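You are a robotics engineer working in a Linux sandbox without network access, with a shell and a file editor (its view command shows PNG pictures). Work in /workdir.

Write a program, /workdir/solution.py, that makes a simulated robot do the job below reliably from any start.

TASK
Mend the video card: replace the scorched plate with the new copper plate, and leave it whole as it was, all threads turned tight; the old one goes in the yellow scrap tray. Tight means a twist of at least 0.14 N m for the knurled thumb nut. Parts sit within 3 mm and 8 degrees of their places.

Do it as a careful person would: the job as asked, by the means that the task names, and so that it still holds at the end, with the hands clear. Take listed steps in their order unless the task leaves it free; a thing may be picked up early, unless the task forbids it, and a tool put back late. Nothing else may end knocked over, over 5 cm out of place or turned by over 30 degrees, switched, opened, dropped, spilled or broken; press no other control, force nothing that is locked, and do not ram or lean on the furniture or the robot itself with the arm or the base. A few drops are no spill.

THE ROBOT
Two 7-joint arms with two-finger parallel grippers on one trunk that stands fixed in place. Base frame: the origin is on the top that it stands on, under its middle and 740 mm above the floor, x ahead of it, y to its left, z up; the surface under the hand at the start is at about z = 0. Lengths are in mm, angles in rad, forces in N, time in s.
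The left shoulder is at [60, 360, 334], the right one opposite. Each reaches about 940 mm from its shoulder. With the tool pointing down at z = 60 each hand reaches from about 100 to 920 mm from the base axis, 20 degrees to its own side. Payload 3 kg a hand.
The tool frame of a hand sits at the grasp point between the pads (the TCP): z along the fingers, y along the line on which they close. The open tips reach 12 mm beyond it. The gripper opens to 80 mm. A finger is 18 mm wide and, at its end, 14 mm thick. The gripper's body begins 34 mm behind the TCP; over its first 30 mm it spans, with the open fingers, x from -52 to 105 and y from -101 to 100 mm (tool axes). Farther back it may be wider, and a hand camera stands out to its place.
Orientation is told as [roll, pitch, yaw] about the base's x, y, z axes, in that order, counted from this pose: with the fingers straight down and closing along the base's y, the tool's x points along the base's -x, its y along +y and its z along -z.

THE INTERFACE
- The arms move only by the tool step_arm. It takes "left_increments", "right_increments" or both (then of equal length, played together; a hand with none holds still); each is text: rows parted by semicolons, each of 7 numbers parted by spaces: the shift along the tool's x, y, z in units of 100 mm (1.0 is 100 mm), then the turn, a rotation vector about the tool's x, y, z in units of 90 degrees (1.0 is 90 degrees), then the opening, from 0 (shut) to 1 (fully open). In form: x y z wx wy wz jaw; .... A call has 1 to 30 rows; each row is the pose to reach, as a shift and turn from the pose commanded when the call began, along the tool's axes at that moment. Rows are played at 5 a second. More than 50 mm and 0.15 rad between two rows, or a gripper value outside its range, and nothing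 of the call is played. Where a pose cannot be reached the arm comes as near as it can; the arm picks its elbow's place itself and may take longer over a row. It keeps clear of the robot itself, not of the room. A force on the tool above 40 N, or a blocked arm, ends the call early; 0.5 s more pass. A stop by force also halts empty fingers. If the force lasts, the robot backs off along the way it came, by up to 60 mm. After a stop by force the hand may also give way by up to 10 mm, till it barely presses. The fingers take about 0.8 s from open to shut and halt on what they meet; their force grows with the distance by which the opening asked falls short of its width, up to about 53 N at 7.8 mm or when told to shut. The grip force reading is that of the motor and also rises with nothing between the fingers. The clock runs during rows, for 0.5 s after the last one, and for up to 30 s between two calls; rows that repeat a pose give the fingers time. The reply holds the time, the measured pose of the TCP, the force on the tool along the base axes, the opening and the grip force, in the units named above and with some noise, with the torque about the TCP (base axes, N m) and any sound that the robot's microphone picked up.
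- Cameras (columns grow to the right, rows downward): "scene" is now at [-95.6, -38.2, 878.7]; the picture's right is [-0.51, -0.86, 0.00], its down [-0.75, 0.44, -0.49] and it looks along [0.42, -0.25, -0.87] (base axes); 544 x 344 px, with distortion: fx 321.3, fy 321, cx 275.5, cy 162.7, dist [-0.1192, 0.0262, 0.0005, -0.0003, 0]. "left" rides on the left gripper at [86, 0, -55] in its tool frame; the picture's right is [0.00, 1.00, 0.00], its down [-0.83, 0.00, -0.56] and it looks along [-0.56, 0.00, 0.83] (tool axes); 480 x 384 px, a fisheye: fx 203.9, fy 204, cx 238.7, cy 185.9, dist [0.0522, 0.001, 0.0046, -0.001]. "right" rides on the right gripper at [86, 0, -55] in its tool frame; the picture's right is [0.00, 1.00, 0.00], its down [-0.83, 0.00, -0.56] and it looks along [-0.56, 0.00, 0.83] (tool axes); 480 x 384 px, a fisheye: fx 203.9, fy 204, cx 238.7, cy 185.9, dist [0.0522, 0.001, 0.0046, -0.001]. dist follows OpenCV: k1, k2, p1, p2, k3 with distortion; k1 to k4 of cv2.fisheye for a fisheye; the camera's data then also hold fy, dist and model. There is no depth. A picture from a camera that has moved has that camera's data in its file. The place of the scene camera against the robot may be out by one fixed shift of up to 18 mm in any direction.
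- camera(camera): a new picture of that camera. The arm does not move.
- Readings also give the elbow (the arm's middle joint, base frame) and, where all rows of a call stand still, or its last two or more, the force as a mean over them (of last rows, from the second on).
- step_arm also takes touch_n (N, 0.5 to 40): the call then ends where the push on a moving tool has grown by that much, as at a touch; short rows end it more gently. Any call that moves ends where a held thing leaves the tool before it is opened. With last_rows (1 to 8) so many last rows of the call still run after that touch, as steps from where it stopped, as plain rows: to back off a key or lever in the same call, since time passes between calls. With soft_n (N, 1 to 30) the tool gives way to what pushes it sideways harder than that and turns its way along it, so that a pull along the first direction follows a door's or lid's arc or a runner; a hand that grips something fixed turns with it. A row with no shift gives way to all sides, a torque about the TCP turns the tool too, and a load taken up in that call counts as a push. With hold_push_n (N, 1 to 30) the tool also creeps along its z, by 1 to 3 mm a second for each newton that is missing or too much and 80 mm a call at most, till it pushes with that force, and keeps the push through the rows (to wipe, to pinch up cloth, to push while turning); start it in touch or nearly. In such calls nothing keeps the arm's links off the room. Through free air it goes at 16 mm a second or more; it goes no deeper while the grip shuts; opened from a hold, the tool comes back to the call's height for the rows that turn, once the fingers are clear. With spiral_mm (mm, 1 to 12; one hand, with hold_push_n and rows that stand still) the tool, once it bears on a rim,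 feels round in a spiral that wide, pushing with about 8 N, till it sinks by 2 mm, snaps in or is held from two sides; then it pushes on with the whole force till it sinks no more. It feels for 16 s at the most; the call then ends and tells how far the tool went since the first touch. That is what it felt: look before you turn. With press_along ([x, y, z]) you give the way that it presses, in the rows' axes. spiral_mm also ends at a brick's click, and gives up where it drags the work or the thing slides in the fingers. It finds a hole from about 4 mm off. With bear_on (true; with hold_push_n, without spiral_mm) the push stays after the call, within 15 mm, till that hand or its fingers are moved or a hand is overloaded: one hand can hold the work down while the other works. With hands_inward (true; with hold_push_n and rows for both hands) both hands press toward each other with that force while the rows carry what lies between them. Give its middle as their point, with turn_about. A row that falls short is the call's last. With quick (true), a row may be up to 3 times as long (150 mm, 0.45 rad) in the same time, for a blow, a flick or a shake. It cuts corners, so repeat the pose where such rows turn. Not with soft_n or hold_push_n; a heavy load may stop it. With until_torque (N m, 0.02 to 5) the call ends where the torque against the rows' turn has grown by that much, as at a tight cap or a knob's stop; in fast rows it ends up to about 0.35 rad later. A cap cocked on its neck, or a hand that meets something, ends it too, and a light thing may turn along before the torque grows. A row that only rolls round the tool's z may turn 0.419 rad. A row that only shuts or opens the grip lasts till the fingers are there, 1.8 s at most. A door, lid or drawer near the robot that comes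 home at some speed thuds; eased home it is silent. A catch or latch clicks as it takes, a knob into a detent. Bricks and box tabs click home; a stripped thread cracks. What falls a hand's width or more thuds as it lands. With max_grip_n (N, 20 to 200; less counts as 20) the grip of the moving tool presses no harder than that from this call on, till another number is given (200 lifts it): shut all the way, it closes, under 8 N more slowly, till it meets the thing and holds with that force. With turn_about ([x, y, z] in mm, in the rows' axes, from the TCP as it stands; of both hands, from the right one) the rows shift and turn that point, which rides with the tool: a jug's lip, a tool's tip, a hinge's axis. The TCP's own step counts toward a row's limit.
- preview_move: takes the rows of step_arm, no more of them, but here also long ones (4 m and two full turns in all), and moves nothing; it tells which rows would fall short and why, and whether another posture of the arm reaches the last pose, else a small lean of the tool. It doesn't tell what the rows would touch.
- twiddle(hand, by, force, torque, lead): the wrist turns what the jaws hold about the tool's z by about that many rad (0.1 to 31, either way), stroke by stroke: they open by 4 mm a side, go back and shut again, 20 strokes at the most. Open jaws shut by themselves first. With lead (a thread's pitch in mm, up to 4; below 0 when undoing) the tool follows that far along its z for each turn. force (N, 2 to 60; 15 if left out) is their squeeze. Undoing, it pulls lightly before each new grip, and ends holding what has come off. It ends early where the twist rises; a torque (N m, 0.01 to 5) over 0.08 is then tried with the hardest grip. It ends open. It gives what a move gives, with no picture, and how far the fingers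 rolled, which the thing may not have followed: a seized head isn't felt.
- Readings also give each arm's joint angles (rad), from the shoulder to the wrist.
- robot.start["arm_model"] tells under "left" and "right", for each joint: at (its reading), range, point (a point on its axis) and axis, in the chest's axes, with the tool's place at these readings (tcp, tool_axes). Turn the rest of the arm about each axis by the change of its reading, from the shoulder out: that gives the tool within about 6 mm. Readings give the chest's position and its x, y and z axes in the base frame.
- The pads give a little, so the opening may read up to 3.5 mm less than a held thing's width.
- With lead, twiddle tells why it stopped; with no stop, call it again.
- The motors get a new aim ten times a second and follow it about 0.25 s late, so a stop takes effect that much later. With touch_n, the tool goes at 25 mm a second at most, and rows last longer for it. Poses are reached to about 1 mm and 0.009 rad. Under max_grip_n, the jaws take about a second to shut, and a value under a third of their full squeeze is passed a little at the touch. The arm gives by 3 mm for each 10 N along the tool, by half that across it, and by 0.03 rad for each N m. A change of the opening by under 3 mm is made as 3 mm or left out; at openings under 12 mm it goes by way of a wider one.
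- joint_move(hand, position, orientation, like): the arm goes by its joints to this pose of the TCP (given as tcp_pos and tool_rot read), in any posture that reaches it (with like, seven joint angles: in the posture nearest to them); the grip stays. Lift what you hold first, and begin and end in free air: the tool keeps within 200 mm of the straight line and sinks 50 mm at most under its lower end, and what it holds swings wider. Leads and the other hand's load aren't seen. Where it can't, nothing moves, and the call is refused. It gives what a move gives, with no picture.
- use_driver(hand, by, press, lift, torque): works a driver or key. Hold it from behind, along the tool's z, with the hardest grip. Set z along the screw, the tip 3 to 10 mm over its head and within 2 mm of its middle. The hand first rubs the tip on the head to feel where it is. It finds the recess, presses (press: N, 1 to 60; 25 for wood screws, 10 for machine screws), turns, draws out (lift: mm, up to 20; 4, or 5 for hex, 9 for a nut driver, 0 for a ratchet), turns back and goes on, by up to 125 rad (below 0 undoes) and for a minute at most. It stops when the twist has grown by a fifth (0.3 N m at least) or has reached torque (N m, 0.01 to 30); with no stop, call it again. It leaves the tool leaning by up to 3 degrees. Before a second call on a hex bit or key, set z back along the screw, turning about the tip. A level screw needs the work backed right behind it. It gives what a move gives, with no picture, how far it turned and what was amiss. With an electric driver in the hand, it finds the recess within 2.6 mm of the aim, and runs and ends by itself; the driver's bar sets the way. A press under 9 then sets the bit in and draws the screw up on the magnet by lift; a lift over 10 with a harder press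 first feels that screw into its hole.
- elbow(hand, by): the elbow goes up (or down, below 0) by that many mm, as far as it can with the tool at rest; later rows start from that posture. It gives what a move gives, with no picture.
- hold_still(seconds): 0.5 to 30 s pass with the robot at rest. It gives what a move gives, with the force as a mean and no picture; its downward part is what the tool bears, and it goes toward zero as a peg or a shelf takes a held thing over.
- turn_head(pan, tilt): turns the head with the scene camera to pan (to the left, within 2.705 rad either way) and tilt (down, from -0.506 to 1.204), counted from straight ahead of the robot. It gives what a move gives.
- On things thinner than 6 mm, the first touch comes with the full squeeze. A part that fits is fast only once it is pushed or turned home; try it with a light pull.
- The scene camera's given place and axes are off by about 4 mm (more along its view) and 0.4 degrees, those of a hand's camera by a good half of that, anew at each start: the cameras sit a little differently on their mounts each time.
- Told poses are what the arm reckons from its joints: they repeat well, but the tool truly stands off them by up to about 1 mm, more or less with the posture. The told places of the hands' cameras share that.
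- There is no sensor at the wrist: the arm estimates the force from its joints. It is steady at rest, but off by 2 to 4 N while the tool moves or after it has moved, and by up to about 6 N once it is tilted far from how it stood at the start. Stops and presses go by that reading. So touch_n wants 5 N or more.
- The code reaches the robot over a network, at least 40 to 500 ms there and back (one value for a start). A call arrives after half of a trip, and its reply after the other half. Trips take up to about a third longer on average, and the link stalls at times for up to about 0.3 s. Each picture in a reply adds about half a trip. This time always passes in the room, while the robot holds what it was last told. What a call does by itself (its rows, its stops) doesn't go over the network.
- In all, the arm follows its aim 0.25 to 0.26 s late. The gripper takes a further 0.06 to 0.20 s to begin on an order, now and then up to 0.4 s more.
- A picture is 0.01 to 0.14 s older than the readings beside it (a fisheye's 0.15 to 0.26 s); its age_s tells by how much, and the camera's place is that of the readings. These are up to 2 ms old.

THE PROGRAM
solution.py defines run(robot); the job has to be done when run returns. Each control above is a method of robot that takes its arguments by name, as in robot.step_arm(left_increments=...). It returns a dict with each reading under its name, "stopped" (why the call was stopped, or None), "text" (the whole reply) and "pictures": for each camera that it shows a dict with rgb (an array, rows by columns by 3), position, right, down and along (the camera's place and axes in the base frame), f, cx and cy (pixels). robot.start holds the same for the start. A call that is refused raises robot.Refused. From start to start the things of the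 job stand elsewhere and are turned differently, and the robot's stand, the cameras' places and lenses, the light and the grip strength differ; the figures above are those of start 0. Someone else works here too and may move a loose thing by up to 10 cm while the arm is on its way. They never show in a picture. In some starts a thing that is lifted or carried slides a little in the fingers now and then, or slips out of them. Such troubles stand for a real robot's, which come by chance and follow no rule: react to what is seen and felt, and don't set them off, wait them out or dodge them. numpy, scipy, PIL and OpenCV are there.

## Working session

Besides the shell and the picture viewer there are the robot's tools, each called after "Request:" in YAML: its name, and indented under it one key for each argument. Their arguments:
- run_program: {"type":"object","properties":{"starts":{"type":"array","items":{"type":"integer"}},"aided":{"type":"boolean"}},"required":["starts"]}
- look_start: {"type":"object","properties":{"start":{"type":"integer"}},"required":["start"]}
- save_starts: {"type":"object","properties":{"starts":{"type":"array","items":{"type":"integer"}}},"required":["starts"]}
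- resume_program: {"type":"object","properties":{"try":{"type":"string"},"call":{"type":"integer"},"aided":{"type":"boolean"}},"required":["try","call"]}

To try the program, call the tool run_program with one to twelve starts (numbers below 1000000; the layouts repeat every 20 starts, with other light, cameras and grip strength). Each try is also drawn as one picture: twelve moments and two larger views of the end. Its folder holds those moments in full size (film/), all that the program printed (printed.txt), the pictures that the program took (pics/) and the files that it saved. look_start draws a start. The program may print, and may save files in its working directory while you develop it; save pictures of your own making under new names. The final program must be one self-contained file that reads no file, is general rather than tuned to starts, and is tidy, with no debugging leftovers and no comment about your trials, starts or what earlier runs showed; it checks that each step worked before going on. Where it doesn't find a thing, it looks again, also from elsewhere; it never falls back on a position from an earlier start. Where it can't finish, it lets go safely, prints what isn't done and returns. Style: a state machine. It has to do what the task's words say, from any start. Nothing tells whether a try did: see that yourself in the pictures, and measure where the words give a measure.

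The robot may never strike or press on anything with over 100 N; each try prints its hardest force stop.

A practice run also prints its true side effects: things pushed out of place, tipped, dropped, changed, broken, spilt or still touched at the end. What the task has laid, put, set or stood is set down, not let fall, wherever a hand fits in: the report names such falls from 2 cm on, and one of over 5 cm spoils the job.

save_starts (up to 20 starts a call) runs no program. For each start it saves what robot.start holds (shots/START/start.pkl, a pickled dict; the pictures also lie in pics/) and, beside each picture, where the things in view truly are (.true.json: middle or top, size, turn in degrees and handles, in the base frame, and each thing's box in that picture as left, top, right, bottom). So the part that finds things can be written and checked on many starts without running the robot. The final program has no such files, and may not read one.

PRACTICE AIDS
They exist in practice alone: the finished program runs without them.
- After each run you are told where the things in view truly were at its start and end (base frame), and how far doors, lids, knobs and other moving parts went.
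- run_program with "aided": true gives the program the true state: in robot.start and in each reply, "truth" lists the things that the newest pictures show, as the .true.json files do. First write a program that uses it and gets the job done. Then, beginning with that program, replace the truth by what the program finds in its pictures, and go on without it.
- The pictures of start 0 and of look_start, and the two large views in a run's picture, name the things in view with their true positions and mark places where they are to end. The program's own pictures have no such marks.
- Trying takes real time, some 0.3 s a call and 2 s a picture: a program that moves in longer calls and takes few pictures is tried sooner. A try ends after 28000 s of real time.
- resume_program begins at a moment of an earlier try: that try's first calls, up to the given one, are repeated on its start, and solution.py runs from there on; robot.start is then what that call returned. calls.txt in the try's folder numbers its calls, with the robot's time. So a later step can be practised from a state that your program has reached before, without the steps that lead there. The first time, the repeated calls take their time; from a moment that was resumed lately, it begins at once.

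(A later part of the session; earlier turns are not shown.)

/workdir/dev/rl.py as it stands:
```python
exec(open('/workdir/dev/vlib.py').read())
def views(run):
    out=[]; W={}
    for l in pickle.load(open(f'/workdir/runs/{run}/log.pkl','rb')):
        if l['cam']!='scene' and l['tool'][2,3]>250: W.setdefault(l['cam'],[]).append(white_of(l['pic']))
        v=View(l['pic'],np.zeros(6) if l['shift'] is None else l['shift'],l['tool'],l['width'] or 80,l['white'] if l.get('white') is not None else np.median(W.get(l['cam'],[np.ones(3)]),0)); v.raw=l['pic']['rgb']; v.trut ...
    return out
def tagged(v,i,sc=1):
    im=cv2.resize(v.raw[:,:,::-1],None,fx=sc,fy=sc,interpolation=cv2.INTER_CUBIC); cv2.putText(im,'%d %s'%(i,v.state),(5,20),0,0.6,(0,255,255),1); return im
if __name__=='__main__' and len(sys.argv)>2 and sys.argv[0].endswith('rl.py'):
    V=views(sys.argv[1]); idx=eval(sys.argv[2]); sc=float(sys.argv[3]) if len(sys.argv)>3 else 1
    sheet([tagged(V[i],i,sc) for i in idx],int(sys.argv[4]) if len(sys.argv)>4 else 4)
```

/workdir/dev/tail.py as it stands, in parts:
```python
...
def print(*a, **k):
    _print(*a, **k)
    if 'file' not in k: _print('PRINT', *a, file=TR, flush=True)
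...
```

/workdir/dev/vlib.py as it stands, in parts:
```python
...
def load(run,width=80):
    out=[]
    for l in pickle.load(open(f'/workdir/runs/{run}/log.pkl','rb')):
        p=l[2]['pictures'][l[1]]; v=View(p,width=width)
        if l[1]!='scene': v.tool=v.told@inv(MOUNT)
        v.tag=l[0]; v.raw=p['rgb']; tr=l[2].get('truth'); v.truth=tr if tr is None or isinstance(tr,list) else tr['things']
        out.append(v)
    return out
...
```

Request:
run_program:
  starts: [15,104,105,0,1,2,5,7,9,12,13,19]
  aided: true

```text
start 15: the program ran to its end; ended at 2966 s after 1386 calls; force stops 2, the hardest at 40 N; side effects: none; picture: runs/034_start15/film.png
truly, at the start (base frame, mm): copper plate middle [219.0, -79.0, 16.0], turned 60.0 degrees; wide heat sink middle [25.0, -124.0, 30.0], turned 45.0 degrees; card fan middle [1.0, -147.0, 42.0], turned 45.0 degrees; card fan middle [48.0, -100.0, 42.0], turned 45.0 degrees; fan shroud middle [25.0, -124.0, 37.0], turned 45.0 degrees; knurled thumb nut middle [-36.0, -185.0, 64.0], turned 45.0 degrees; knurled thumb nut middle [86.0, -63.0, 64.0], turned 45.0 degrees; yellow scrap tray top [143.0, 165.0, 4.0], turned -135.0 degrees
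truly, at the end (base frame, mm): wide heat sink middle [25.0, -124.0, 30.0], turned 45.0 degrees; card fan middle [1.0, -147.0, 42.0], turned 45.0 degrees; card fan middle [48.0, -101.0, 42.0], turned 45.0 degrees; fan shroud middle [25.0, -124.0, 37.0], turned 44.0 degrees; knurled thumb nut middle [-36.0, -185.0, 64.0], turned 140.0 degrees; knurled thumb nut middle [86.0, -63.0, 64.0], turned -64.0 degrees; scorched plate middle [143.0, 164.0, 7.0], turned 45.0 degrees; yellow scrap tray top [143.0, 166.0, 4.0], turned -135.0 degrees
Trouble at "put the scorched plate in the tray": the scorched plate slipped out of the fingers.
Trouble at "put the scorched plate in the tray": the scorched plate is not where it was.
Trouble at "fit the copper plate": the copper plate slipped out of the fingers.
Trouble at "put the heat sink and the shroud back": the arm found no way.
Trouble at "put the heat sink and the shroud back": the arm found no way.
Trouble at "put the heat sink and the shroud back": the arm found no way.
Trouble at "put the heat sink and the shroud back": the arm found no way.
The second nut is tight with 0.20 N m.
Trouble at "turn the thumb nuts tight": the hand was held up at the nut.
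The first nut is tight with 0.24 N m.
The card is mended.
end t2966 calls 1386

start 104: the program ran to its end; ended at 934 s after 446 calls; force stops 1, the hardest at 63 N; side effects: none; picture: runs/034_start104/film.png
truly, at the start (base frame, mm): copper plate middle [104.0, 174.0, 16.0], turned -163.0 degrees; wide heat sink middle [258.0, 194.0, 30.0], turned -135.0 degrees; card fan middle [281.0, 218.0, 42.0], turned -135.0 degrees; card fan middle [235.0, 171.0, 42.0], turned -135.0 degrees; fan shroud middle [258.0, 194.0, 37.0], turned -135.0 degrees; knurled thumb nut middle [319.0, 255.0, 64.0], turned -135.0 degrees; knurled thumb nut middle [197.0, 134.0, 64.0], turned -135.0 degrees; yellow scrap tray top [140.0, -95.0, 4.0], turned 45.0 degrees; video card leaflet middle [454.0, 43.0, 133.0], turned -154.0 degrees; green keycap middle [584.0, 533.0, 6.0], turned -49.0 degrees; purple keycap middle [621.0, 574.0, 6.0], turned -135.0 degrees; red keycap middle [618.0, 498.0, 6.0], turned -139.0 degrees; orange keycap middle [657.0, 534.0, 6.0], turned -49.0 degrees; black keycap middle [659.0, 606.0, 6.0], turned -140.0 degrees; white keycap middle [659.0, 462.0, 6.0], turned -128.0 degrees; blue keycap middle [694.0, 571.0, 6.0], turned -137.0 degrees
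truly, at the end (base frame, mm): wide heat sink middle [258.0, 194.0, 30.0], turned -136.0 degrees; card fan middle [282.0, 217.0, 42.0], turned -136.0 degrees; card fan middle [235.0, 172.0, 42.0], turned -136.0 degrees; fan shroud middle [258.0, 195.0, 37.0], turned -136.0 degrees; knurled thumb nut middle [319.0, 255.0, 64.0], turned -122.0 degrees; knurled thumb nut middle [197.0, 134.0, 64.0], turned 72.0 degrees; scorched plate middle [139.0, -95.0, 7.0], turned 90.0 degrees; yellow scrap tray top [140.0, -95.0, 4.0], turned 45.0 degrees
The second nut is tight with 0.35 N m.
The first nut is tight with 0.30 N m.
The card is mended.
end t934 calls 446

start 105: the program ran to its end; ended at 955 s after 407 calls; force stops 0; side effects: none; picture: runs/034_start105/film.png
truly, at the start (base frame, mm): copper plate middle [92.0, -108.0, 16.0], turned -87.0 degrees; wide heat sink middle [195.0, 70.0, 30.0], turned -90.0 degrees; card fan middle [195.0, 103.0, 42.0], turned -90.0 degrees; card fan middle [195.0, 37.0, 42.0], turned -90.0 degrees; fan shroud middle [195.0, 70.0, 37.0], turned -90.0 degrees; knurled thumb nut middle [195.0, 156.0, 64.0], turned -90.0 degrees; knurled thumb nut middle [195.0, -16.0, 64.0], turned -90.0 degrees; yellow scrap tray top [316.0, -218.0, 4.0], turned 90.0 degrees; video card leaflet middle [548.0, 100.0, 133.0], turned -81.0 degrees; yellow scrap tray middle [316.0, -218.0, 12.0], turned -90.0 degrees; screen care kit leaflet middle [901.0, 60.0, 133.0], turned 90.0 degrees
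truly, at the end (base frame, mm): wide heat sink middle [194.0, 70.0, 30.0], turned -90.0 degrees; card fan middle [195.0, 103.0, 42.0], turned -90.0 degrees; card fan middle [194.0, 37.0, 42.0], turned -90.0 degrees; fan shroud middle [195.0, 70.0, 37.0], turned -90.0 degrees; knurled thumb nut middle [195.0, 156.0, 64.0], turned -117.0 degrees; knurled thumb nut middle [195.0, -16.0, 64.0], turned 176.0 degrees; scorched plate middle [314.0, -218.0, 7.0], turned -90.0 degrees; yellow scrap tray top [316.0, -218.0, 4.0], turned 90.0 degrees; shortcut keypad middle [195.0, 770.0, 15.0], turned -90.0 degrees
The second nut is tight with 0.26 N m.
The first nut is tight with 0.36 N m.
The card is mended.
end t955 calls 407

start 0: the program ran to its end; ended at 1820 s after 573 calls; force stops 0; side effects: none; picture: runs/034_start0/film.png
truly, at the start (base frame, mm): copper plate middle [193.0, -496.0, 16.0], turned -67.0 degrees; wide heat sink middle [245.0, -280.0, 30.0], turned -90.0 degrees; card fan middle [245.0, -247.0, 42.0], turned -90.0 degrees; card fan middle [245.0, -313.0, 42.0], turned -90.0 degrees; fan shroud middle [245.0, -280.0, 37.0], turned -90.0 degrees; knurled thumb nut middle [245.0, -194.0, 64.0], turned -90.0 degrees; knurled thumb nut middle [245.0, -366.0, 64.0], turned -90.0 degrees; yellow scrap tray top [366.0, -568.0, 4.0], turned 90.0 degrees; video card leaflet middle [575.0, -270.0, 133.0], turned -100.0 degrees; yellow scrap tray middle [366.0, -568.0, 12.0], turned -90.0 degrees; plate holder middle [209.0, -532.0, 7.0], turned -67.0 degrees; white keycap middle [339.0, 192.0, 6.0], turned -83.0 degrees; red keycap middle [285.0, 189.0, 6.0], turned -94.0 degrees; yellow keycap middle [341.0, 241.0, 6.0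], turned -84.0 degrees
truly, at the end (base frame, mm): copper plate middle [193.0, -496.0, 16.0], turned -67.0 degrees; wide heat sink middle [353.0, -280.0, 19.0], turned -90.0 degrees; card fan middle [370.0, -247.0, 6.0], turned -91.0 degrees; card fan middle [373.0, -312.0, 6.0], turned -89.0 degrees; fan shroud middle [201.0, -41.0, 15.0], turned -150.0 degrees; knurled thumb nut middle [276.0, -101.0, 12.0], turned -7.0 degrees; knurled thumb nut middle [351.0, -449.0, 12.0], turned -15.0 degrees; scorched plate middle [245.0, -280.0, 17.0], turned -90.0 degrees; yellow scrap tray top [366.0, -568.0, 4.0], turned 90.0 degrees
Trouble at "take the shroud and the heat sink off": the heat sink slipped out of the fingers.
Trouble at "put things right after a trouble": the heat sink is not to be seen.
Trouble at "put things right after a trouble": the heat sink is not to be seen.
Trouble at "put things right after a trouble": the heat sink is not to be seen.
Trouble at "put things right after a trouble": the heat sink is not to be seen.
Trouble at "put things right after a trouble": the heat sink is not to be seen.
Trouble at "put things right after a trouble": the heat sink is not to be seen.
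Trouble at "put things right after a trouble": the heat sink is not to be seen.
Trouble at "put things right after a trouble": the heat sink is not to be seen.
Not done: take the shroud and the heat sink off; put the scorched plate in the tray; fit the copper plate; put the heat sink and the shroud back; put the thumb nuts back; turn the thumb nuts tight; check the card.
end t1820 calls 573

start 1: the program ran to its end; ended at 1511 s after 756 calls; force stops 0; side effects: none; picture: runs/034_start1/film.png
truly, at the start (base frame, mm): copper plate middle [211.0, -490.0, 16.0], turned -105.0 degrees; wide heat sink middle [245.0, -280.0, 30.0], turned -90.0 degrees; card fan middle [245.0, -247.0, 42.0], turned -90.0 degrees; card fan middle [245.0, -313.0, 42.0], turned -90.0 degrees; fan shroud middle [245.0, -280.0, 37.0], turned -90.0 degrees; knurled thumb nut middle [245.0, -194.0, 64.0], turned -90.0 degrees; knurled thumb nut middle [245.0, -366.0, 64.0], turned -90.0 degrees; yellow scrap tray top [366.0, -568.0, 4.0], turned 90.0 degrees; video card leaflet middle [540.0, -227.0, 133.0], turned -98.0 degrees; yellow scrap tray middle [366.0, -568.0, 12.0], turned -90.0 degrees; plate holder middle [201.0, -527.0, 7.0], turned -105.0 degrees; white keycap middle [339.0, 192.0, 6.0], turned -83.0 degrees; red keycap middle [285.0, 189.0, 6.0], turned -94.0 degrees; yellow keycap middle [341.0, 241.0, 6.0], turned -84.0 degrees
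truly, at the end (base frame, mm): wide heat sink middle [245.0, -279.0, 30.0], turned -90.0 degrees; card fan middle [245.0, -246.0, 42.0], turned -90.0 degrees; card fan middle [245.0, -312.0, 42.0], turned -90.0 degrees; fan shroud middle [345.0, -274.0, 29.0], turned -104.0 degrees; knurled thumb nut middle [140.0, -116.0, 12.0], turned -98.0 degrees; knurled thumb nut middle [319.0, -463.0, 12.0], turned -45.0 degrees; scorched plate middle [363.0, -566.0, 7.0], turned -90.0 degrees; yellow scrap tray top [366.0, -568.0, 4.0], turned 90.0 degrees
Trouble at "put the heat sink and the shroud back": the shroud slipped out of the fingers.
Trouble at "put things right after a trouble": the shroud is not to be seen.
Trouble at "put things right after a trouble": the shroud is not to be seen.
Trouble at "put things right after a trouble": the shroud is not to be seen.
Trouble at "put things right after a trouble": the shroud is not to be seen.
Trouble at "put things right after a trouble": the shroud is not to be seen.
Trouble at "put things right after a trouble": the shroud is not to be seen.
Trouble at "put things right after a trouble": the shroud is not to be seen.
Trouble at "put things right after a trouble": the shroud is not to be seen.
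Not done: put the heat sink and the shroud back; put the thumb nuts back; turn the thumb nuts tight; check the card.
end t1510 calls 756

start 2: the program ran to its end; ended at 1937 s after 695 calls; force stops 0; side effects: none; picture: runs/034_start2/film.png
truly, at the start (base frame, mm): copper plate middle [218.0, -487.0, 16.0], turned -87.0 degrees; wide heat sink middle [245.0, -280.0, 30.0], turned -90.0 degrees; card fan middle [245.0, -247.0, 42.0], turned -90.0 degrees; card fan middle [245.0, -313.0, 42.0], turned -90.0 degrees; fan shroud middle [245.0, -280.0, 37.0], turned -90.0 degrees; knurled thumb nut middle [245.0, -194.0, 64.0], turned -90.0 degrees; knurled thumb nut middle [245.0, -366.0, 64.0], turned -90.0 degrees; yellow scrap tray top [366.0, -568.0, 4.0], turned 90.0 degrees; yellow scrap tray middle [366.0, -568.0, 12.0], turned -90.0 degrees; video card leaflet middle [576.0, -216.0, 133.0], turned -107.0 degrees; plate holder middle [219.0, -526.0, 7.0], turned -87.0 degrees
truly, at the end (base frame, mm): 
Trouble at "put the scorched plate in the tray": the scorched plate slipped out of the fingers.
Trouble at "put the heat sink and the shroud back": the heat sink does not go into its place.
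Trouble at "put things right after a trouble": the heat sink slipped out of the fingers.
Trouble at "put things right after a trouble": the heat sink is not to be seen.
Trouble at "put things right after a trouble": the heat sink is not to be seen.
Trouble at "put things right after a trouble": the heat sink is not to be seen.
Trouble at "put things right after a trouble": the heat sink is not to be seen.
Trouble at "put things right after a trouble": the heat sink is not to be seen.
Trouble at "put things right after a trouble": the heat sink is not to be seen.
Trouble at "put things right after a trouble": the heat sink is not to be seen.
Not done: put the heat sink and the shroud back; put the thumb nuts back; turn the thumb nuts tight; check the card.
end t1937 calls 695

start 5: the program ran to its end; ended at 1575 s after 640 calls; force stops 1, the hardest at 40 N; side effects: none; picture: runs/034_start5/film.png
truly, at the start (base frame, mm): copper plate middle [92.0, -108.0, 16.0], turned -87.0 degrees; wide heat sink middle [195.0, 70.0, 30.0], turned -90.0 degrees; card fan middle [195.0, 103.0, 42.0], turned -90.0 degrees; card fan middle [195.0, 37.0, 42.0], turned -90.0 degrees; fan shroud middle [195.0, 70.0, 37.0], turned -90.0 degrees; knurled thumb nut middle [195.0, 156.0, 64.0], turned -90.0 degrees; knurled thumb nut middle [195.0, -16.0, 64.0], turned -90.0 degrees; yellow scrap tray top [316.0, -218.0, 4.0], turned 90.0 degrees; video card leaflet middle [548.0, 99.0, 133.0], turned -81.0 degrees; yellow scrap tray middle [316.0, -218.0, 12.0], turned -90.0 degrees
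truly, at the end (base frame, mm): wide heat sink middle [194.0, 70.0, 30.0], turned -90.0 degrees; card fan middle [195.0, 103.0, 42.0], turned -90.0 degrees; card fan middle [194.0, 37.0, 42.0], turned -90.0 degrees; fan shroud middle [195.0, 70.0, 37.0], turned -91.0 degrees; knurled thumb nut middle [195.0, 156.0, 64.0], turned 139.0 degrees; knurled thumb nut middle [195.0, -16.0, 64.0], turned -177.0 degrees; scorched plate middle [316.0, -218.0, 7.0], turned -90.0 degrees; yellow scrap tray top [316.0, -218.0, 4.0], turned 90.0 degrees; shortcut keypad middle [195.0, 770.0, 15.0], turned -90.0 degrees
Trouble at "put the thumb nuts back": the second nut slipped out of the fingers.
Trouble at "put the thumb nuts back": the arm found no way.
Trouble at "put the thumb nuts back": the fingers met something at the second nut.
Trouble at "put the thumb nuts back": the second nut slid in the fingers.
The second nut is tight with 0.24 N m.
The first nut is tight with 0.27 N m.
The card is mended.
end t1574 calls 640

start 7: the program ran to its end; ended at 1263 s after 570 calls; force stops 0; side effects: none; picture: runs/034_start7/film.png
truly, at the start (base frame, mm): copper plate middle [172.0, -136.0, 16.0], turned -95.0 degrees; wide heat sink middle [195.0, 70.0, 30.0], turned -90.0 degrees; card fan middle [195.0, 103.0, 42.0], turned -90.0 degrees; card fan middle [195.0, 37.0, 42.0], turned -90.0 degrees; fan shroud middle [195.0, 70.0, 37.0], turned -90.0 degrees; knurled thumb nut middle [195.0, 156.0, 64.0], turned -90.0 degrees; knurled thumb nut middle [195.0, -16.0, 64.0], turned -90.0 degrees; yellow scrap tray top [316.0, -218.0, 4.0], turned 90.0 degrees; video card leaflet middle [541.0, 123.0, 133.0], turned -77.0 degrees; yellow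 scrap tray middle [316.0, -218.0, 12.0], turned -90.0 degrees; screen care kit leaflet middle [901.0, 60.0, 133.0], turned 90.0 degrees
truly, at the end (base frame, mm): wide heat sink middle [195.0, 69.0, 30.0], turned -90.0 degrees; card fan middle [195.0, 103.0, 42.0], turned -90.0 degrees; card fan middle [195.0, 37.0, 42.0], turned -90.0 degrees; fan shroud middle [195.0, 70.0, 37.0], turned -90.0 degrees; knurled thumb nut middle [195.0, 156.0, 64.0], turned -131.0 degrees; knurled thumb nut middle [195.0, -16.0, 64.0], turned 143.0 degrees; scorched plate middle [317.0, -218.0, 7.0], turned -90.0 degrees; yellow scrap tray top [316.0, -219.0, 4.0], turned 90.0 degrees; shortcut keypad middle [195.0, 770.0, 15.0], turned -90.0 degrees
Trouble at "put the heat sink and the shroud back": the heat sink slipped out of the fingers.
The second nut is tight with 0.36 N m.
Trouble at "put the thumb nuts back": the first nut slipped out of the fingers.
Trouble at "put the thumb nuts back": the arm found no way.
The first nut is tight with 0.27 N m.
The card is mended.
end t1263 calls 570

start 9: the program ran to its end; ended at 1105 s after 531 calls; force stops 0; side effects: none; picture: runs/034_start9/film.png
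truly, at the start (base frame, mm): copper plate middle [96.0, 203.0, 16.0], turned -118.0 degrees; wide heat sink middle [258.0, 194.0, 30.0], turned -135.0 degrees; card fan middle [281.0, 218.0, 42.0], turned -135.0 degrees; card fan middle [235.0, 171.0, 42.0], turned -135.0 degrees; fan shroud middle [258.0, 194.0, 37.0], turned -135.0 degrees; knurled thumb nut middle [319.0, 255.0, 64.0], turned -135.0 degrees; knurled thumb nut middle [197.0, 134.0, 64.0], turned -135.0 degrees; yellow scrap tray top [140.0, -95.0, 4.0], turned 45.0 degrees; video card leaflet middle [493.0, 64.0, 133.0], turned -127.0 degrees; green keycap middle [584.0, 533.0, 6.0], turned -49.0 degrees; red keycap middle [618.0, 498.0, 6.0], turned -139.0 degrees; purple keycap middle [621.0, 574.0, 6.0], turned -135.0 degrees; orange keycap middle [657.0, 534.0, 6.0], turned -49.0 degrees
truly, at the end (base frame, mm): wide heat sink middle [257.0, 195.0, 30.0], turned -135.0 degrees; card fan middle [281.0, 218.0, 42.0], turned -135.0 degrees; card fan middle [234.0, 172.0, 42.0], turned -135.0 degrees; fan shroud middle [258.0, 195.0, 37.0], turned -135.0 degrees; knurled thumb nut middle [319.0, 255.0, 64.0], turned 91.0 degrees; knurled thumb nut middle [197.0, 134.0, 64.0], turned -149.0 degrees; scorched plate middle [138.0, -92.0, 7.0], turned 133.0 degrees; yellow scrap tray top [140.0, -95.0, 4.0], turned 45.0 degrees
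Trouble at "take the thumb nuts off": the first nut slipped out of the fingers.
Trouble at "take the thumb nuts off": the second nut slipped out of the fingers.
Trouble at "take the shroud and the heat sink off": the shroud slipped out of the fingers.
The second nut is tight with 0.23 N m.
The first nut is tight with 0.25 N m.
The card is mended.
end t1104 calls 531

start 12: the program ran to its end; ended at 1045 s after 478 calls; force stops 2, the hardest at 40 N; side effects: none; picture: runs/034_start12/film.png
truly, at the start (base frame, mm): copper plate middle [171.0, -115.0, 16.0], turned -104.0 degrees; wide heat sink middle [195.0, 70.0, 30.0], turned -90.0 degrees; card fan middle [195.0, 103.0, 42.0], turned -90.0 degrees; card fan middle [195.0, 37.0, 42.0], turned -90.0 degrees; fan shroud middle [195.0, 70.0, 37.0], turned -90.0 degrees; knurled thumb nut middle [195.0, 156.0, 64.0], turned -90.0 degrees; knurled thumb nut middle [195.0, -16.0, 64.0], turned -90.0 degrees; yellow scrap tray top [316.0, -218.0, 4.0], turned 90.0 degrees; video card leaflet middle [544.0, 78.0, 133.0], turned -81.0 degrees; yellow scrap tray middle [316.0, -218.0, 12.0], turned -90.0 degrees
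truly, at the end (base frame, mm): wide heat sink middle [195.0, 71.0, 30.0], turned -90.0 degrees; card fan middle [195.0, 104.0, 42.0], turned -90.0 degrees; card fan middle [195.0, 38.0, 42.0], turned -90.0 degrees; fan shroud middle [194.0, 70.0, 37.0], turned -90.0 degrees; knurled thumb nut middle [195.0, 156.0, 64.0], turned -116.0 degrees; knurled thumb nut middle [195.0, -16.0, 64.0], turned 170.0 degrees; scorched plate middle [314.0, -218.0, 7.0], turned -90.0 degrees; yellow scrap tray top [316.0, -218.0, 4.0], turned 90.0 degrees; shortcut keypad middle [195.0, 770.0, 15.0], turned -90.0 degrees
Trouble at "fit the copper plate": the copper plate slipped out of the fingers.
Trouble at "fit the copper plate": the copper plate slid in the fingers.
The second nut is tight with 0.37 N m.
The first nut is tight with 0.26 N m.
The card is mended.
end t1045 calls 478

start 13: the program ran to its end; ended at 1502 s after 777 calls; force stops 0; side effects: none; picture: runs/034_start13/film.png
truly, at the start (base frame, mm): copper plate middle [145.0, -585.0, 16.0], turned -118.0 degrees; wide heat sink middle [245.0, -380.0, 30.0], turned -90.0 degrees; card fan middle [245.0, -347.0, 42.0], turned -90.0 degrees; card fan middle [245.0, -413.0, 42.0], turned -90.0 degrees; fan shroud middle [245.0, -380.0, 37.0], turned -90.0 degrees; knurled thumb nut middle [245.0, -294.0, 64.0], turned -90.0 degrees; knurled thumb nut middle [245.0, -466.0, 64.0], turned -90.0 degrees; yellow scrap tray top [366.0, -668.0, 4.0], turned 90.0 degrees; video card leaflet middle [442.0, -350.0, 133.0], turned -76.0 degrees; white keycap middle [339.0, 92.0, 6.0], turned -83.0 degrees; yellow keycap middle [341.0, 141.0, 6.0], turned -84.0 degrees; yellow scrap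 tray middle [366.0, -668.0, 12.0], turned -90.0 degrees; red keycap middle [285.0, 89.0, 6.0], turned -94.0 degrees; keypad leaflet middle [559.0, 320.0, 133.0], turned -90.0 degrees; teal keycap middle [339.0, 194.0, 6.0], turned -77.0 degrees
truly, at the end (base frame, mm): wide heat sink middle [245.0, -380.0, 30.0], turned -90.0 degrees; card fan middle [244.0, -346.0, 42.0], turned -90.0 degrees; card fan middle [245.0, -412.0, 42.0], turned -90.0 degrees; fan shroud middle [244.0, -380.0, 37.0], turned -90.0 degrees; knurled thumb nut middle [245.0, -294.0, 64.0], turned -95.0 degrees; knurled thumb nut middle [245.0, -466.0, 64.0], turned 102.0 degrees; scorched plate middle [367.0, -666.0, 7.0], turned -180.0 degrees; yellow scrap tray top [366.0, -668.0, 4.0], turned 90.0 degrees
Trouble at "take the shroud and the heat sink off": the shroud slipped out of the fingers.
The second nut is tight with 0.26 N m.
Trouble at "put the thumb nuts back": the first nut slid in the fingers.
The first nut is tight with 0.21 N m.
Trouble at "check the card": the first nut does not sit as it did.
The first nut is tight with 0.20 N m.
The card is mended.
end t1502 calls 777

start 19: the program ran to its end; ended at 1034 s after 506 calls; force stops 0; side effects: none; picture: runs/034_start19/film.png
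truly, at the start (base frame, mm): copper plate middle [113.0, -136.0, 16.0], turned -91.0 degrees; wide heat sink middle [195.0, -30.0, 30.0], turned -90.0 degrees; card fan middle [195.0, 3.0, 42.0], turned -90.0 degrees; card fan middle [195.0, -63.0, 42.0], turned -90.0 degrees; fan shroud middle [195.0, -30.0, 37.0], turned -90.0 degrees; knurled thumb nut middle [195.0, 56.0, 64.0], turned -90.0 degrees; knurled thumb nut middle [195.0, -116.0, 64.0], turned -90.0 degrees; yellow scrap tray top [316.0, -318.0, 4.0], turned 90.0 degrees; video card leaflet middle [551.0, -3.0, 133.0], turned -96.0 degrees; screen care kit leaflet middle [901.0, -40.0, 133.0], turned 90.0 degrees; yellow scrap tray middle [316.0, -318.0, 12.0], turned -90.0 degrees
truly, at the end (base frame, mm): wide heat sink middle [194.0, -30.0, 30.0], turned -90.0 degrees; card fan middle [195.0, 3.0, 42.0], turned -90.0 degrees; card fan middle [195.0, -63.0, 42.0], turned -90.0 degrees; fan shroud middle [194.0, -29.0, 37.0], turned -90.0 degrees; knurled thumb nut middle [195.0, 56.0, 64.0], turned -155.0 degrees; knurled thumb nut middle [195.0, -116.0, 64.0], turned -127.0 degrees; scorched plate middle [317.0, -317.0, 7.0], turned -90.0 degrees; yellow scrap tray top [316.0, -318.0, 4.0], turned 90.0 degrees; shortcut keypad middle [195.0, 670.0, 15.0], turned -90.0 degrees
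Trouble at "take the shroud and the heat sink off": the shroud slipped out of the fingers.
Trouble at "put the thumb nuts back": the second nut slid in the fingers.
The second nut is tight with 0.21 N m.
Trouble at "put the thumb nuts back": the first nut slipped out of the fingers.
The first nut is tight with 0.24 N m.
The card is mended.
end t1034 calls 506
```

```bash
cd /workdir && export OMP_NUM_THREADS=1; python3 dev/tr.py 034_start2 | cut -c1-330 | tail -22; n=$(grep -n "SEAT_COOLER heat" runs/034_start2/trace.txt | head -1 | cut -d: -f1); sed -n "$n,$((n+62))p" runs/034_start2/trace.txt | cut -c1-300 | grep -v joint_move
```

```text
1 SURVEY None r t0
57 UNDO_NUT first r t70 N[245.3 -366.4 76.0]q0.94 p9(245,-367,89 y-76 t0) N[246.9 -367.4 102.5]q1.00 slide2.00
134 PARK_NUT first r t311 p10(260,-674,12 y-45 t0) N[260.7 -674.1 24.0]q0.88
145 UNDO_NUT second r t339 N[246.0 -195.6 76.0]q0.81 p12(245,-194,88 y7 t0) N[244.5 -194.2 100.6]q0.84 slide0.42
185 PARK_NUT second r t448 p13(277,-100,12 y-7 t0) N[277.1 -101.4 24.0]q1.00
194 PARK_COOLER shroud r t462 S[245.6 -280.8 52.0]q0.67 S[246.6 -280.3 105.9]q0.95 slide0.95 S[187.9 -41.7 29.0]q0.99
218 PARK_COOLER heat sink r t502 S[245.8 -280.5 48.0]q0.80 S[246.5 -279.9 104.3]q0.84 slide1.64 S[351.9 -281.3 28.0]q0.89
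251 SCRAP_OLD_PLATE scorched plate r t553 O[246.0 -280.0 20.0]q0.79 O[246.8 -281.2 44.8]q1.00 slide1.43 !practice drop at row 3 of 23 !the scorched plate slipped out of the fingers.
270 RECOVER scorched plate r t575
352 SCRAP_OLD_PLATE scorched plate r t643 O[253.8 -334.1 18.0]q0.95 O[251.1 -333.9 82.7]q0.96 slide0.13 T[366.6 -568.2 24.0]q0.75 O[366.7 -569.9 10.0]q1.00
383 FIT_NEW_PLATE copper plate r t690 N[218.7 -486.7 19.0]q1.00 N[219.1 -487.1 54.5]q1.00 slide0.67 N[245.5 -281.1 65.1]q1.00 slide1.41 insert True 0.45 N[245.7 -280.3 20.0]q0.98
411 SEAT_COOLER heat sink r t727 S[351.8 -281.8 28.0]q0.87 S[352.4 -281.4 66.8]q0.90 slide1.30 S[247.3 -280.3 105.0]q0.89 slide1.08 insert False 2.55 !the heat sink does not go into its place.
446 RECOVER heat sink r t794 noplan !the heat sink slipped out of the fingers.
450 RECOVER heat sink r t799 S[256.9 -280.8 120.0]q0.19 S[245.9 -281.0 48.0]q0.00 S[188.1 -300.1 120.0]q0.16 S[288.6 -210.6 120.0]q0.14 S[292.0 -338.2 120.0]q0.13 S[222.0 -227.5 40.0]q0.17 S[275.5 -343.9 40.0]q0.23 S[194.8 -306.2 40.0]q0.20 S[307.2 -232.7 40.0]q0.21 S[215.0 -233.9 48.0]q0.23 S[267.8 -338.5 48.0]q0.25 S[301.0 -25
691 RECOVER heat sink r t922 !the heat sink is not to be seen.
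932 RECOVER heat sink r t1085 !the heat sink is not to be seen.
1168 RECOVER heat sink r t1234 !the heat sink is not to be seen.
1402 RECOVER heat sink r t1381 !the heat sink is not to be seen.
1645 RECOVER heat sink r t1550 !the heat sink is not to be seen.
1907 RECOVER heat sink r t1751 !the heat sink is not to be seen. !Not done: put the heat sink and the shroud back; put the thumb nuts back; turn the thumb nuts tight; check the card.
== SEAT_COOLER heat sink right t727
  plans 26 2.9s [-0.76 -0.53  1.48  2.88  0.55  0.59 -1.41] slack 9.0
   #332 t750 r rows5  [352.5, -245.3, 63.7] [0.0, 0.302, 1.559] F [2.1, 0.9, -1.0] Mz -0.05 w 79.9 [-1.15 -0.49  1.92  2.85  0.65  0.41 -1.44]  
   #333 picture 36 sink [351.0, -280.0, 10.0] y-90.0 t0; fan [352.0, -248.0, 22.0] y-90.0 t0; fan [351.0, -313.0, 22.0] y-91.0 t0; shroud [187.0, -40.0, 15.0] y-150.0 t0
  fit SINK 1 [ 351.77 -281.76   28.     -0.      0.    -90.53] q0.87 moved [ 0.45 -0.12  0.   -0.   -0.   -0.05]
   #334 t752 r rows1  [351.9, -245.9, 52.2] [0.0, 0.303, 1.56] F [1.7, 1.0, 1.8] Mz -0.05 w 79.9 [-1.25 -0.5   2.03  2.84  0.68  0.38 -1.45]  
   #335 t755 r rows11 {'touch_n': 7} [352.1, -246.2, 18.2] [0.0, 0.304, 1.558] F [1.6, 0.3, 1.9] Mz 0.1 w 79.9 [-1.51 -0.55  2.31  2.79  0.8   0.28 -1.52]  
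   #336 t758 r rows3 {'max_grip_n': 20} [352.0, -246.1, 18.1] [0.0, 0.302, 1.558] F [1.5, 0.7, 2.8] Mz 0.0 w 58.0 [-1.51 -0.55  2.31  2.79  0.8   0.28 -1.52]  
   #337 t759 r rows3 {'max_grip_n': 200} [351.9, -246.0, 18.1] [0.0, 0.302, 1.56] F [1.1, -0.1, 0.8] Mz 0.12 w 57.7 [-1.51 -0.55  2.31  2.79  0.8   0.28 -1.52]  
   #338 t762 r rows9 {'touch_n': 14, 'max_grip_n': 200} [351.6, -245.7, 56.1] [0.002, 0.3, 1.559] F [0.2, -1.8, -2.2] Mz -0.13 w 57.7 [-1.22 -0.5   1.99  2.85  0.68  0.39 -1.45]  
   #339 picture 37 sink [352.0, -280.0, 48.0] y-91.0 t0; fan [353.0, -247.0, 60.0] y-91.0 t0; fan [351.0, -313.0, 60.0] y-91.0 t0; shroud [187.0, -40.0, 15.0] y-150.0 t0
  fit SINK 1 [ 352.43 -281.41   66.81   -0.17   -0.05  -91.01] q0.90 moved [-0.08  1.25  0.89  0.03 -0.25 -0.3 ]
  slide 1.30 [ 37.08   0.     1.18 177.95   0.    27.08]
  plans 4 0.1s [-1.22 -0.5   1.99  2.85  0.68  0.39 -1.45] slack 9.0
   #341 t766 r rows11  [246.4, -244.9, 94.8] [0.0, 0.298, 1.569] F [0.7, -1.3, -2.1] Mz 0.04 w 57.7 [-0.21 -1.59  1.79  3.03  1.5   1.54 -1.67]  
   #342 picture 38 sink [246.0, -279.0, 86.0] y-90.0 t0; fan [247.0, -247.0, 98.0] y-90.0 t0; fan [246.0, -313.0, 98.0] y-90.0 t0; shroud [187.0, -40.0, 15.0] y-150.0 t0
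  fit SINK 1 [ 247.32 -280.29  104.99   -0.14   -0.1   -90.42] q0.89 moved [-0.41  0.98  0.43 -0.02 -0.38 -0.32]
  slide 1.08 [ 37.08   0.     1.18 177.95   0.    27.08]
   #343 t768 r rows3 {'touch_n': 7} [246.0, -245.6, 87.1] [0.0, 0.3, 1.567] F [1.1, 1.0, -2.9] Mz -0.02 w 57.7 [-0.23 -1.52  1.81  3.03  1.5   1.46 -1.66]  
   #344 t769 r rows3  [245.9, -245.4, 87.6] [-0.002, 0.3, 1.569] F [0.5, -1.1, -0.8] Mz -0.02 w 57.7 [-0.23 -1.5   1.8   3.03  1.49  1.45 -1.66]  
   #345 t771 r rows8 {'touch_n': 5.0} [245.8, -245.1, 83.5] [0.0, 0.3, 1.569] F [0.7, -1.0, -2.8] Mz -0.04 w 57.7 [-0.25 -1.43  1.8   3.03  1.48  1.37 -1.66]  stopped in row 6 (right hand): the force on the tool changed by as much as was asked; the commanded pose now lies on the row's line, as far a
   #346 t794 r rows3 {'hold_push_n': 5.0, 'spiral_mm': 3} [244.6, -245.6, 40.4] [-0.009, 0.309, 1.599] F [8.4, -4.3, 2.8] Mz -1.82 w 57.8 [-0.35 -1.29  1.98  2.99  1.61  1.17 -1.68]  the right tool went since the first touch: [-1.3, -0.1, 2.0]
  insert False over 2.55 [ 0.24 -0.29  2.55  0.5  -0.39  1.75]
PRINT Trouble at "put the heat sink and the shroud back": the heat sink does not go into its place.
== RECOVER heat sink right t794
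  plans 0 3.0s
   #347 t799 r rows5  [253.4, -244.4, 109.3] [0.021, 0.323, 1.616] F [-12.7, -28.5, -11.6] Mz -1.51 w 59.1 [-0.28 -1.39  1.67  3.02  1.32  1.35 -1.7 ]  
PRINT Trouble at "put things right after a trouble": the heat sink slipped out of the fingers.
== RECOVER heat sink right t799
   #348 t801 r rows3  [257.8, -234.1, 113.5] [-0.005, 0.311, 1.661] F [2.3, -0.1, -0.5] Mz -0.36 w 67.1 [-0.26 -1.4   1.66  3.01  1.33  1.33 -1.72]  
   #349 t802 r rows1  [257.8, -234.3, 114.3] [-0.003, 0.311, 1.661] F [1.6, 0.6, -0.3] Mz -0.42 w 67.1 [-0.26 -1.4   1.66  3.01  1.32  1.33 -1.72]  
  plans 109 0.1s [-1.59  0.26  2.15  2.8   2.7  -0.53 -2.85] slack 1.6
   #359 t817 r rows3  [255.3, -279.4, 150.0] [0.0, 0.002, 0.66] F [1.8, -0.2, 1.8] Mz -0.16 w 79.9 [-1.48  0.32  2.07  2.81  2.6  -0.55 -2.71]  
   #360 picture 39 
  fit SINK 1 [ 256.93 -280.83  119.95   -0.      0.    -96.21] q0.19 moved [ 0.99  1.91  0.   -0.   -0.   -8.44]
  fit SINK 1 [ 245.91 -281.03   48.      0.     -0.    -89.98] q0.00 moved [ 0.  0. -0. -0.  0. -0.]
  fit SINK 1 [ 188.09 -300.09  120.     -0.     -0.     93.29] q0.16 moved [-1.18  0.21  0.   -0.   -0.    3.91]
  fit SINK 1 [ 288.61 -210.56  120.      0.     -0.     85.87] q0.14 moved [10.35 -0.52  0.    0.   -0.   -3.52]
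  fit SINK 1 [ 292.03 -338.21  120.     -0.     -0.     92.07] q0.13 moved [-4.63  0.23 -0.   -0.   -0.    2.69]
  fit SINK 1 [ 222.01 -227.49   40.     -0.      0.     17.37] q0.17 moved [-0.4   2.26 -0.    0.    0.    2.48]
  fit SINK 1 [ 275.53 -343.89   40.      0.      0.     97.39] q0.23 moved [-1.71 -0.35  0.    0.   -0.    0.56]
  fit SINK 1 [ 194.76 -306.22   40.     -0.     -0.     89.34] q0.20 moved [ 1.38 -2.09  0.   -0.    0.   -0.04]
  fit SINK 1 [ 307.21 -232.67   40.     -0.     -0.     50.89] q0.21 moved [ 5.23  8.75  0.   -0.    0.    6.2 ]
  fit SINK 1 [ 214.99 -233.88   48.      0.     -0.     15.76] q0.23 moved [-3.53  0.97  0.   -0.   -0.    0.86]
```

```bash
cd /workdir && export OMP_NUM_THREADS=1; for r in 0 1; do n=$(grep -n "practice drop" runs/034_start$r/trace.txt | head -1 | cut -d: -f1); sed -n "$((n-4)),$((n+14))p" runs/034_start$r/trace.txt | cut -c1-260; echo; done
```

```text
   #192 picture 18 sink [246.0, -280.0, 86.0] y-90.0 t0; fan [246.0, -247.0, 98.0] y-90.0 t0; fan [246.0, -313.0, 98.0] y-90.0 t0; shroud [201.0, -41.0, 15.0] y-150.0 t0
  fit SINK 1 [ 246.15 -281.07  105.     -0.11   -0.28  -90.  ] q0.93 moved [ 0.34  0.77  1.1  -0.01 -0.25 -0.37]
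  slide 1.58 [  1.63  -0.   -10.37 179.48   0.    13.67]
  plans 6 0.6s [ 1.77  0.36 -1.4   2.8  -2.57 -0.39  1.4 ] slack 6.5
PRINT practice drop at row 3 of 11
   #194 t522 r rows6  [320.8, -280.5, 78.1] [0.002, 0.15, 1.574] F [-0.6, -1.2, 0.8] Mz -0.13 w 73.6 [ 1.33  0.48 -1.09  2.59 -2.47 -0.45  1.22]  
PRINT Trouble at "take the shroud and the heat sink off": the heat sink slipped out of the fingers.
== RECOVER heat sink right t522
   #195 t524 r rows2  [320.5, -280.9, 115.0] [0.0, 0.149, 1.574] F [-0.7, -1.1, -1.2] Mz -0.23 w 73.6 [ 1.53  0.44 -1.29  2.58 -2.58 -0.54  1.32]  
  plans 106 0.1s [ 2.38  0.79 -1.86  2.91  1.09  0.87 -2.05] slack 17.3
   #196 t526 r joint_move  [426.1, -291.8, 144.0] [-0.271, -0.016, 1.255] F [-1.1, -0.7, -0.2] Mz -0.09 w 73.6 [ 1.48  0.44 -1.45  2.51 -2.26 -0.46  1.2 ] dev 0.05 
   #197 t528 r joint_move  [441.6, -190.6, 154.3] [-0.169, -0.386, 0.817] F [-0.8, -1.5, -0.6] Mz -0.02 w 73.6 [ 1.54  0.22 -1.39  2.6  -1.8  -0.3   1.3 ] dev 0.02 
   #198 t530 r joint_move  [440.8, -132.8, 176.3] [0.173, -0.466, 0.216] F [-0.4, -1.5, 0.3] Mz 0.12 w 73.6 [ 1.46  0.   -1.19  2.71 -1.29 -0.15  1.35] dev 0.12 
   #199 t532 r joint_move  [412.5, -103.4, 184.7] [0.408, -0.208, -0.279] F [0.6, -1.0, -0.1] Mz 0.05 w 73.6 [ 1.64 -0.21 -1.24  2.81 -0.8  -0.01  1.41] dev 0.01 
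   #200 t534 r joint_move  [434.2, -258.7, 113.7] [-0.152, -0.054, 0.42] F [-1.4, -1.0, -1.2] Mz -0.09 w 73.6 [ 1.72  0.02 -1.47  2.79 -0.45  0.29  0.25] dev 0.10 
   #201 t537 r joint_move  [416.2, -372.9, 134.3] [-0.031, 0.279, 1.04] F [-1.6, -0.5, 0.0] Mz -0.17 w 73.6 [ 1.98  0.3  -1.84  2.78  0.09  0.59 -1.02] dev 0.03 
   #202 t539 r joint_move  [379.4, -334.6, 141.5] [0.068, 0.204, 1.285] F [-0.3, -1.7, -0.5] Mz -0.33 w 73.6 [ 2.18  0.55 -1.85  2.85  0.59  0.73 -1.54] dev 0.02 
   #203 t540 r joint_move  [360.8, -280.3, 149.9] [-0.003, 0.0, 1.574] F [-1.2, -0.3, -1.1] Mz -0.28 w 73.6 [ 2.38  0.79 -1.86  2.91  1.09  0.87 -2.05] dev 0.00 
   #205 t542 r rows3  [360.9, -280.4, 149.8] [-0.002, -0.002, 1.572] F [-1.1, -0.3, -1.2] Mz -0.27 w 79.6 [ 2.38  0.79 -1.86  2.91  1.09  0.87 -2.05]  

   #288 picture 33 sink [245.0, -279.0, 30.0] y-90.0 t0; fan [245.0, -246.0, 42.0] y-90.0 t0; fan [245.0, -312.0, 42.0] y-90.0 t0; shroud [349.0, -266.0, 52.0] y-90.0 t0
  fit SHROUD 1 [ 348.02 -266.4    67.51   -0.2    -0.03  -90.06] q1.00 moved [-0.06 -0.65  0.91  0.   -0.15  0.19]
  slide 1.15 [ 49.85  -0.    15.62 178.62   0.    22.26]
  plans 4 0.1s [-1.12 -0.39  1.89  2.84  0.53  0.4  -1.32] slack 9.0
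PRINT practice drop at row 6 of 11
   #290 t691 r rows9  [245.2, -228.4, 108.1] [-0.003, 0.246, 1.569] F [1.6, -0.1, -0.4] Mz 0.06 w 73.4 [-0.21 -1.5   1.68  3.03  1.43  1.46 -1.65]  
PRINT Trouble at "put the heat sink and the shroud back": the shroud slipped out of the fingers.
== RECOVER shroud right t691
   #291 t692 r rows1  [244.9, -228.3, 114.5] [-0.002, 0.248, 1.567] F [1.1, -1.0, -0.4] Mz 0.0 w 73.4 [-0.2  -1.56  1.67  3.03  1.42  1.53 -1.66]  
  plans 187 0.1s [-0.56 -0.23  0.83  2.82 -2.79 -0.51  0.51] slack 5.2
   #292 t694 r joint_move  [258.2, -193.1, 155.5] [0.023, 0.208, 1.256] F [1.9, -0.9, -0.6] Mz -0.01 w 73.4 [-0.33 -1.26  1.39  2.92  1.12  1.38 -1.31] dev 0.09 
   #293 t696 r joint_move  [305.6, -193.5, 219.5] [0.012, 0.157, 0.894] F [0.5, -1.1, 0.5] Mz -0.02 w 73.4 [-0.52 -1.2   1.18  2.8   0.94  1.44 -1.06] dev 0.05 
   #294 t698 r joint_move  [336.0, -224.6, 200.6] [-0.223, 0.268, 0.513] F [0.7, 0.4, 0.7] Mz -0.01 w 73.4 [-0.54 -0.84  1.2   2.77  0.58  1.13 -0.49] dev 0.01 
   #295 t699 r joint_move  [371.4, -214.5, 175.0] [-0.365, 0.152, 0.285] F [1.0, 0.1, -1.0] Mz 0.02 w 73.4 [-0.56 -0.49  1.21  2.73  0.19  0.85  0.09] dev 0.04 
   #296 t701 r joint_move  [396.4, -160.6, 147.3] [-0.269, -0.047, 0.122] F [0.2, -2.1, -0.4] Mz 0.01 w 73.4 [-0.61 -0.19  1.26  2.7  -0.14  0.6   0.63] dev 0.03 
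   #297 t703 r joint_move  [437.6, -145.0, 173.1] [-0.43, -0.192, 0.637] F [1.1, -0.3, -0.5] Mz 0.08 w 73.4 [-0.59 -0.21  1.18  2.7  -0.63  0.39  0.58] dev 0.02 
   #298 t704 r joint_move  [438.5, -117.8, 187.7] [-0.567, -0.176, 1.18] F [0.9, 0.7, 0.7] Mz -0.01 w 73.4 [-0.55 -0.23  1.09  2.7  -1.13  0.19  0.54] dev 0.02 
   #299 t706 r joint_move  [403.2, -108.3, 186.2] [-0.586, -0.05, 1.7] F [1.1, -0.4, 0.2] Mz 0.24 w 73.4 [-0.48 -0.24  0.98  2.71 -1.61 -0.01  0.47] dev 0.05 
   #300 t708 r joint_move  [349.4, -137.7, 175.2] [-0.447, 0.089, 2.19] F [0.9, 0.2, 0.8] Mz 0.25 w 73.4 [-0.51 -0.27  0.95  2.71 -2.11 -0.24  0.44] dev 0.02 
```

```bash
cd /workdir && export OMP_NUM_THREADS=1; python3 dev/rl.py 034_start2 "[38,39,40,41,43,44]" 1 3; cp tmp/m.png tmp/m2.png; python3 - <<'E'
import pickle
for r,a in (('2',38),('0',19),('1',34)):
    L=pickle.load(open(f'/workdir/runs/034_start{r}/log.pkl','rb'))
    for i,l in enumerate(L[a:a+6]): print(r,a+i,[(t['name'],t['centre'],t['yaw'],t['tilt']) for t in l['truth'] if 'sink' in t['name'] or 'shroud' in t['name']])
E
ls runs/034_start2/film
```

```text
2 38 [('wide heat sink', [246.0, -279.0, 86.0], -90.0, 0), ('fan shroud', [187.0, -40.0, 15.0], -150.0, 0)]
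2 39 []
2 40 []
2 41 []
2 42 []
2 43 []
0 19 [('wide heat sink', [353.0, -280.0, 19.0], -90.0, 173), ('fan shroud', [201.0, -41.0, 15.0], -150.0, 0)]
0 20 [('wide heat sink', [353.0, -280.0, 19.0], -90.0, 173), ('fan shroud', [201.0, -41.0, 15.0], -150.0, 0)]
0 21 [('wide heat sink', [353.0, -280.0, 19.0], -90.0, 173), ('fan shroud', [201.0, -41.0, 15.0], -150.0, 0)]
0 22 [('wide heat sink', [353.0, -280.0, 19.0], -90.0, 173), ('fan shroud', [201.0, -41.0, 15.0], -150.0, 0)]
0 23 [('wide heat sink', [353.0, -280.0, 19.0], -90.0, 173), ('fan shroud', [201.0, -41.0, 15.0], -150.0, 0)]
0 24 [('wide heat sink', [353.0, -280.0, 19.0], -90.0, 173), ('fan shroud', [201.0, -41.0, 15.0], -150.0, 0)]
1 34 [('wide heat sink', [245.0, -279.0, 30.0], -90.0, 0), ('fan shroud', [345.0, -274.0, 29.0], -104.0, 90)]
1 35 [('wide heat sink', [245.0, -279.0, 30.0], -90.0, 0), ('fan shroud', [345.0, -274.0, 29.0], -104.0, 90)]
1 36 [('wide heat sink', [245.0, -279.0, 30.0], -90.0, 0), ('fan shroud', [345.0, -274.0, 29.0], -104.0, 90)]
1 37 [('wide heat sink', [245.0, -279.0, 30.0], -90.0, 0), ('fan shroud', [345.0, -274.0, 29.0], -104.0, 90)]
1 38 [('wide heat sink', [245.0, -279.0, 30.0], -90.0, 0), ('fan shroud', [345.0, -274.0, 29.0], -104.0, 90)]
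1 39 [('wide heat sink', [245.0, -279.0, 30.0], -90.0, 0), ('fan shroud', [345.0, -274.0, 29.0], -104.0, 90)]
00_0s.png
01_43s.png
02_93s.png
03_156s.png
04_258s.png
05_415s.png
06_650s.png
07_802s.png
08_1006s.png
09_1266s.png
10_1581s.png
11_1937s.png
```

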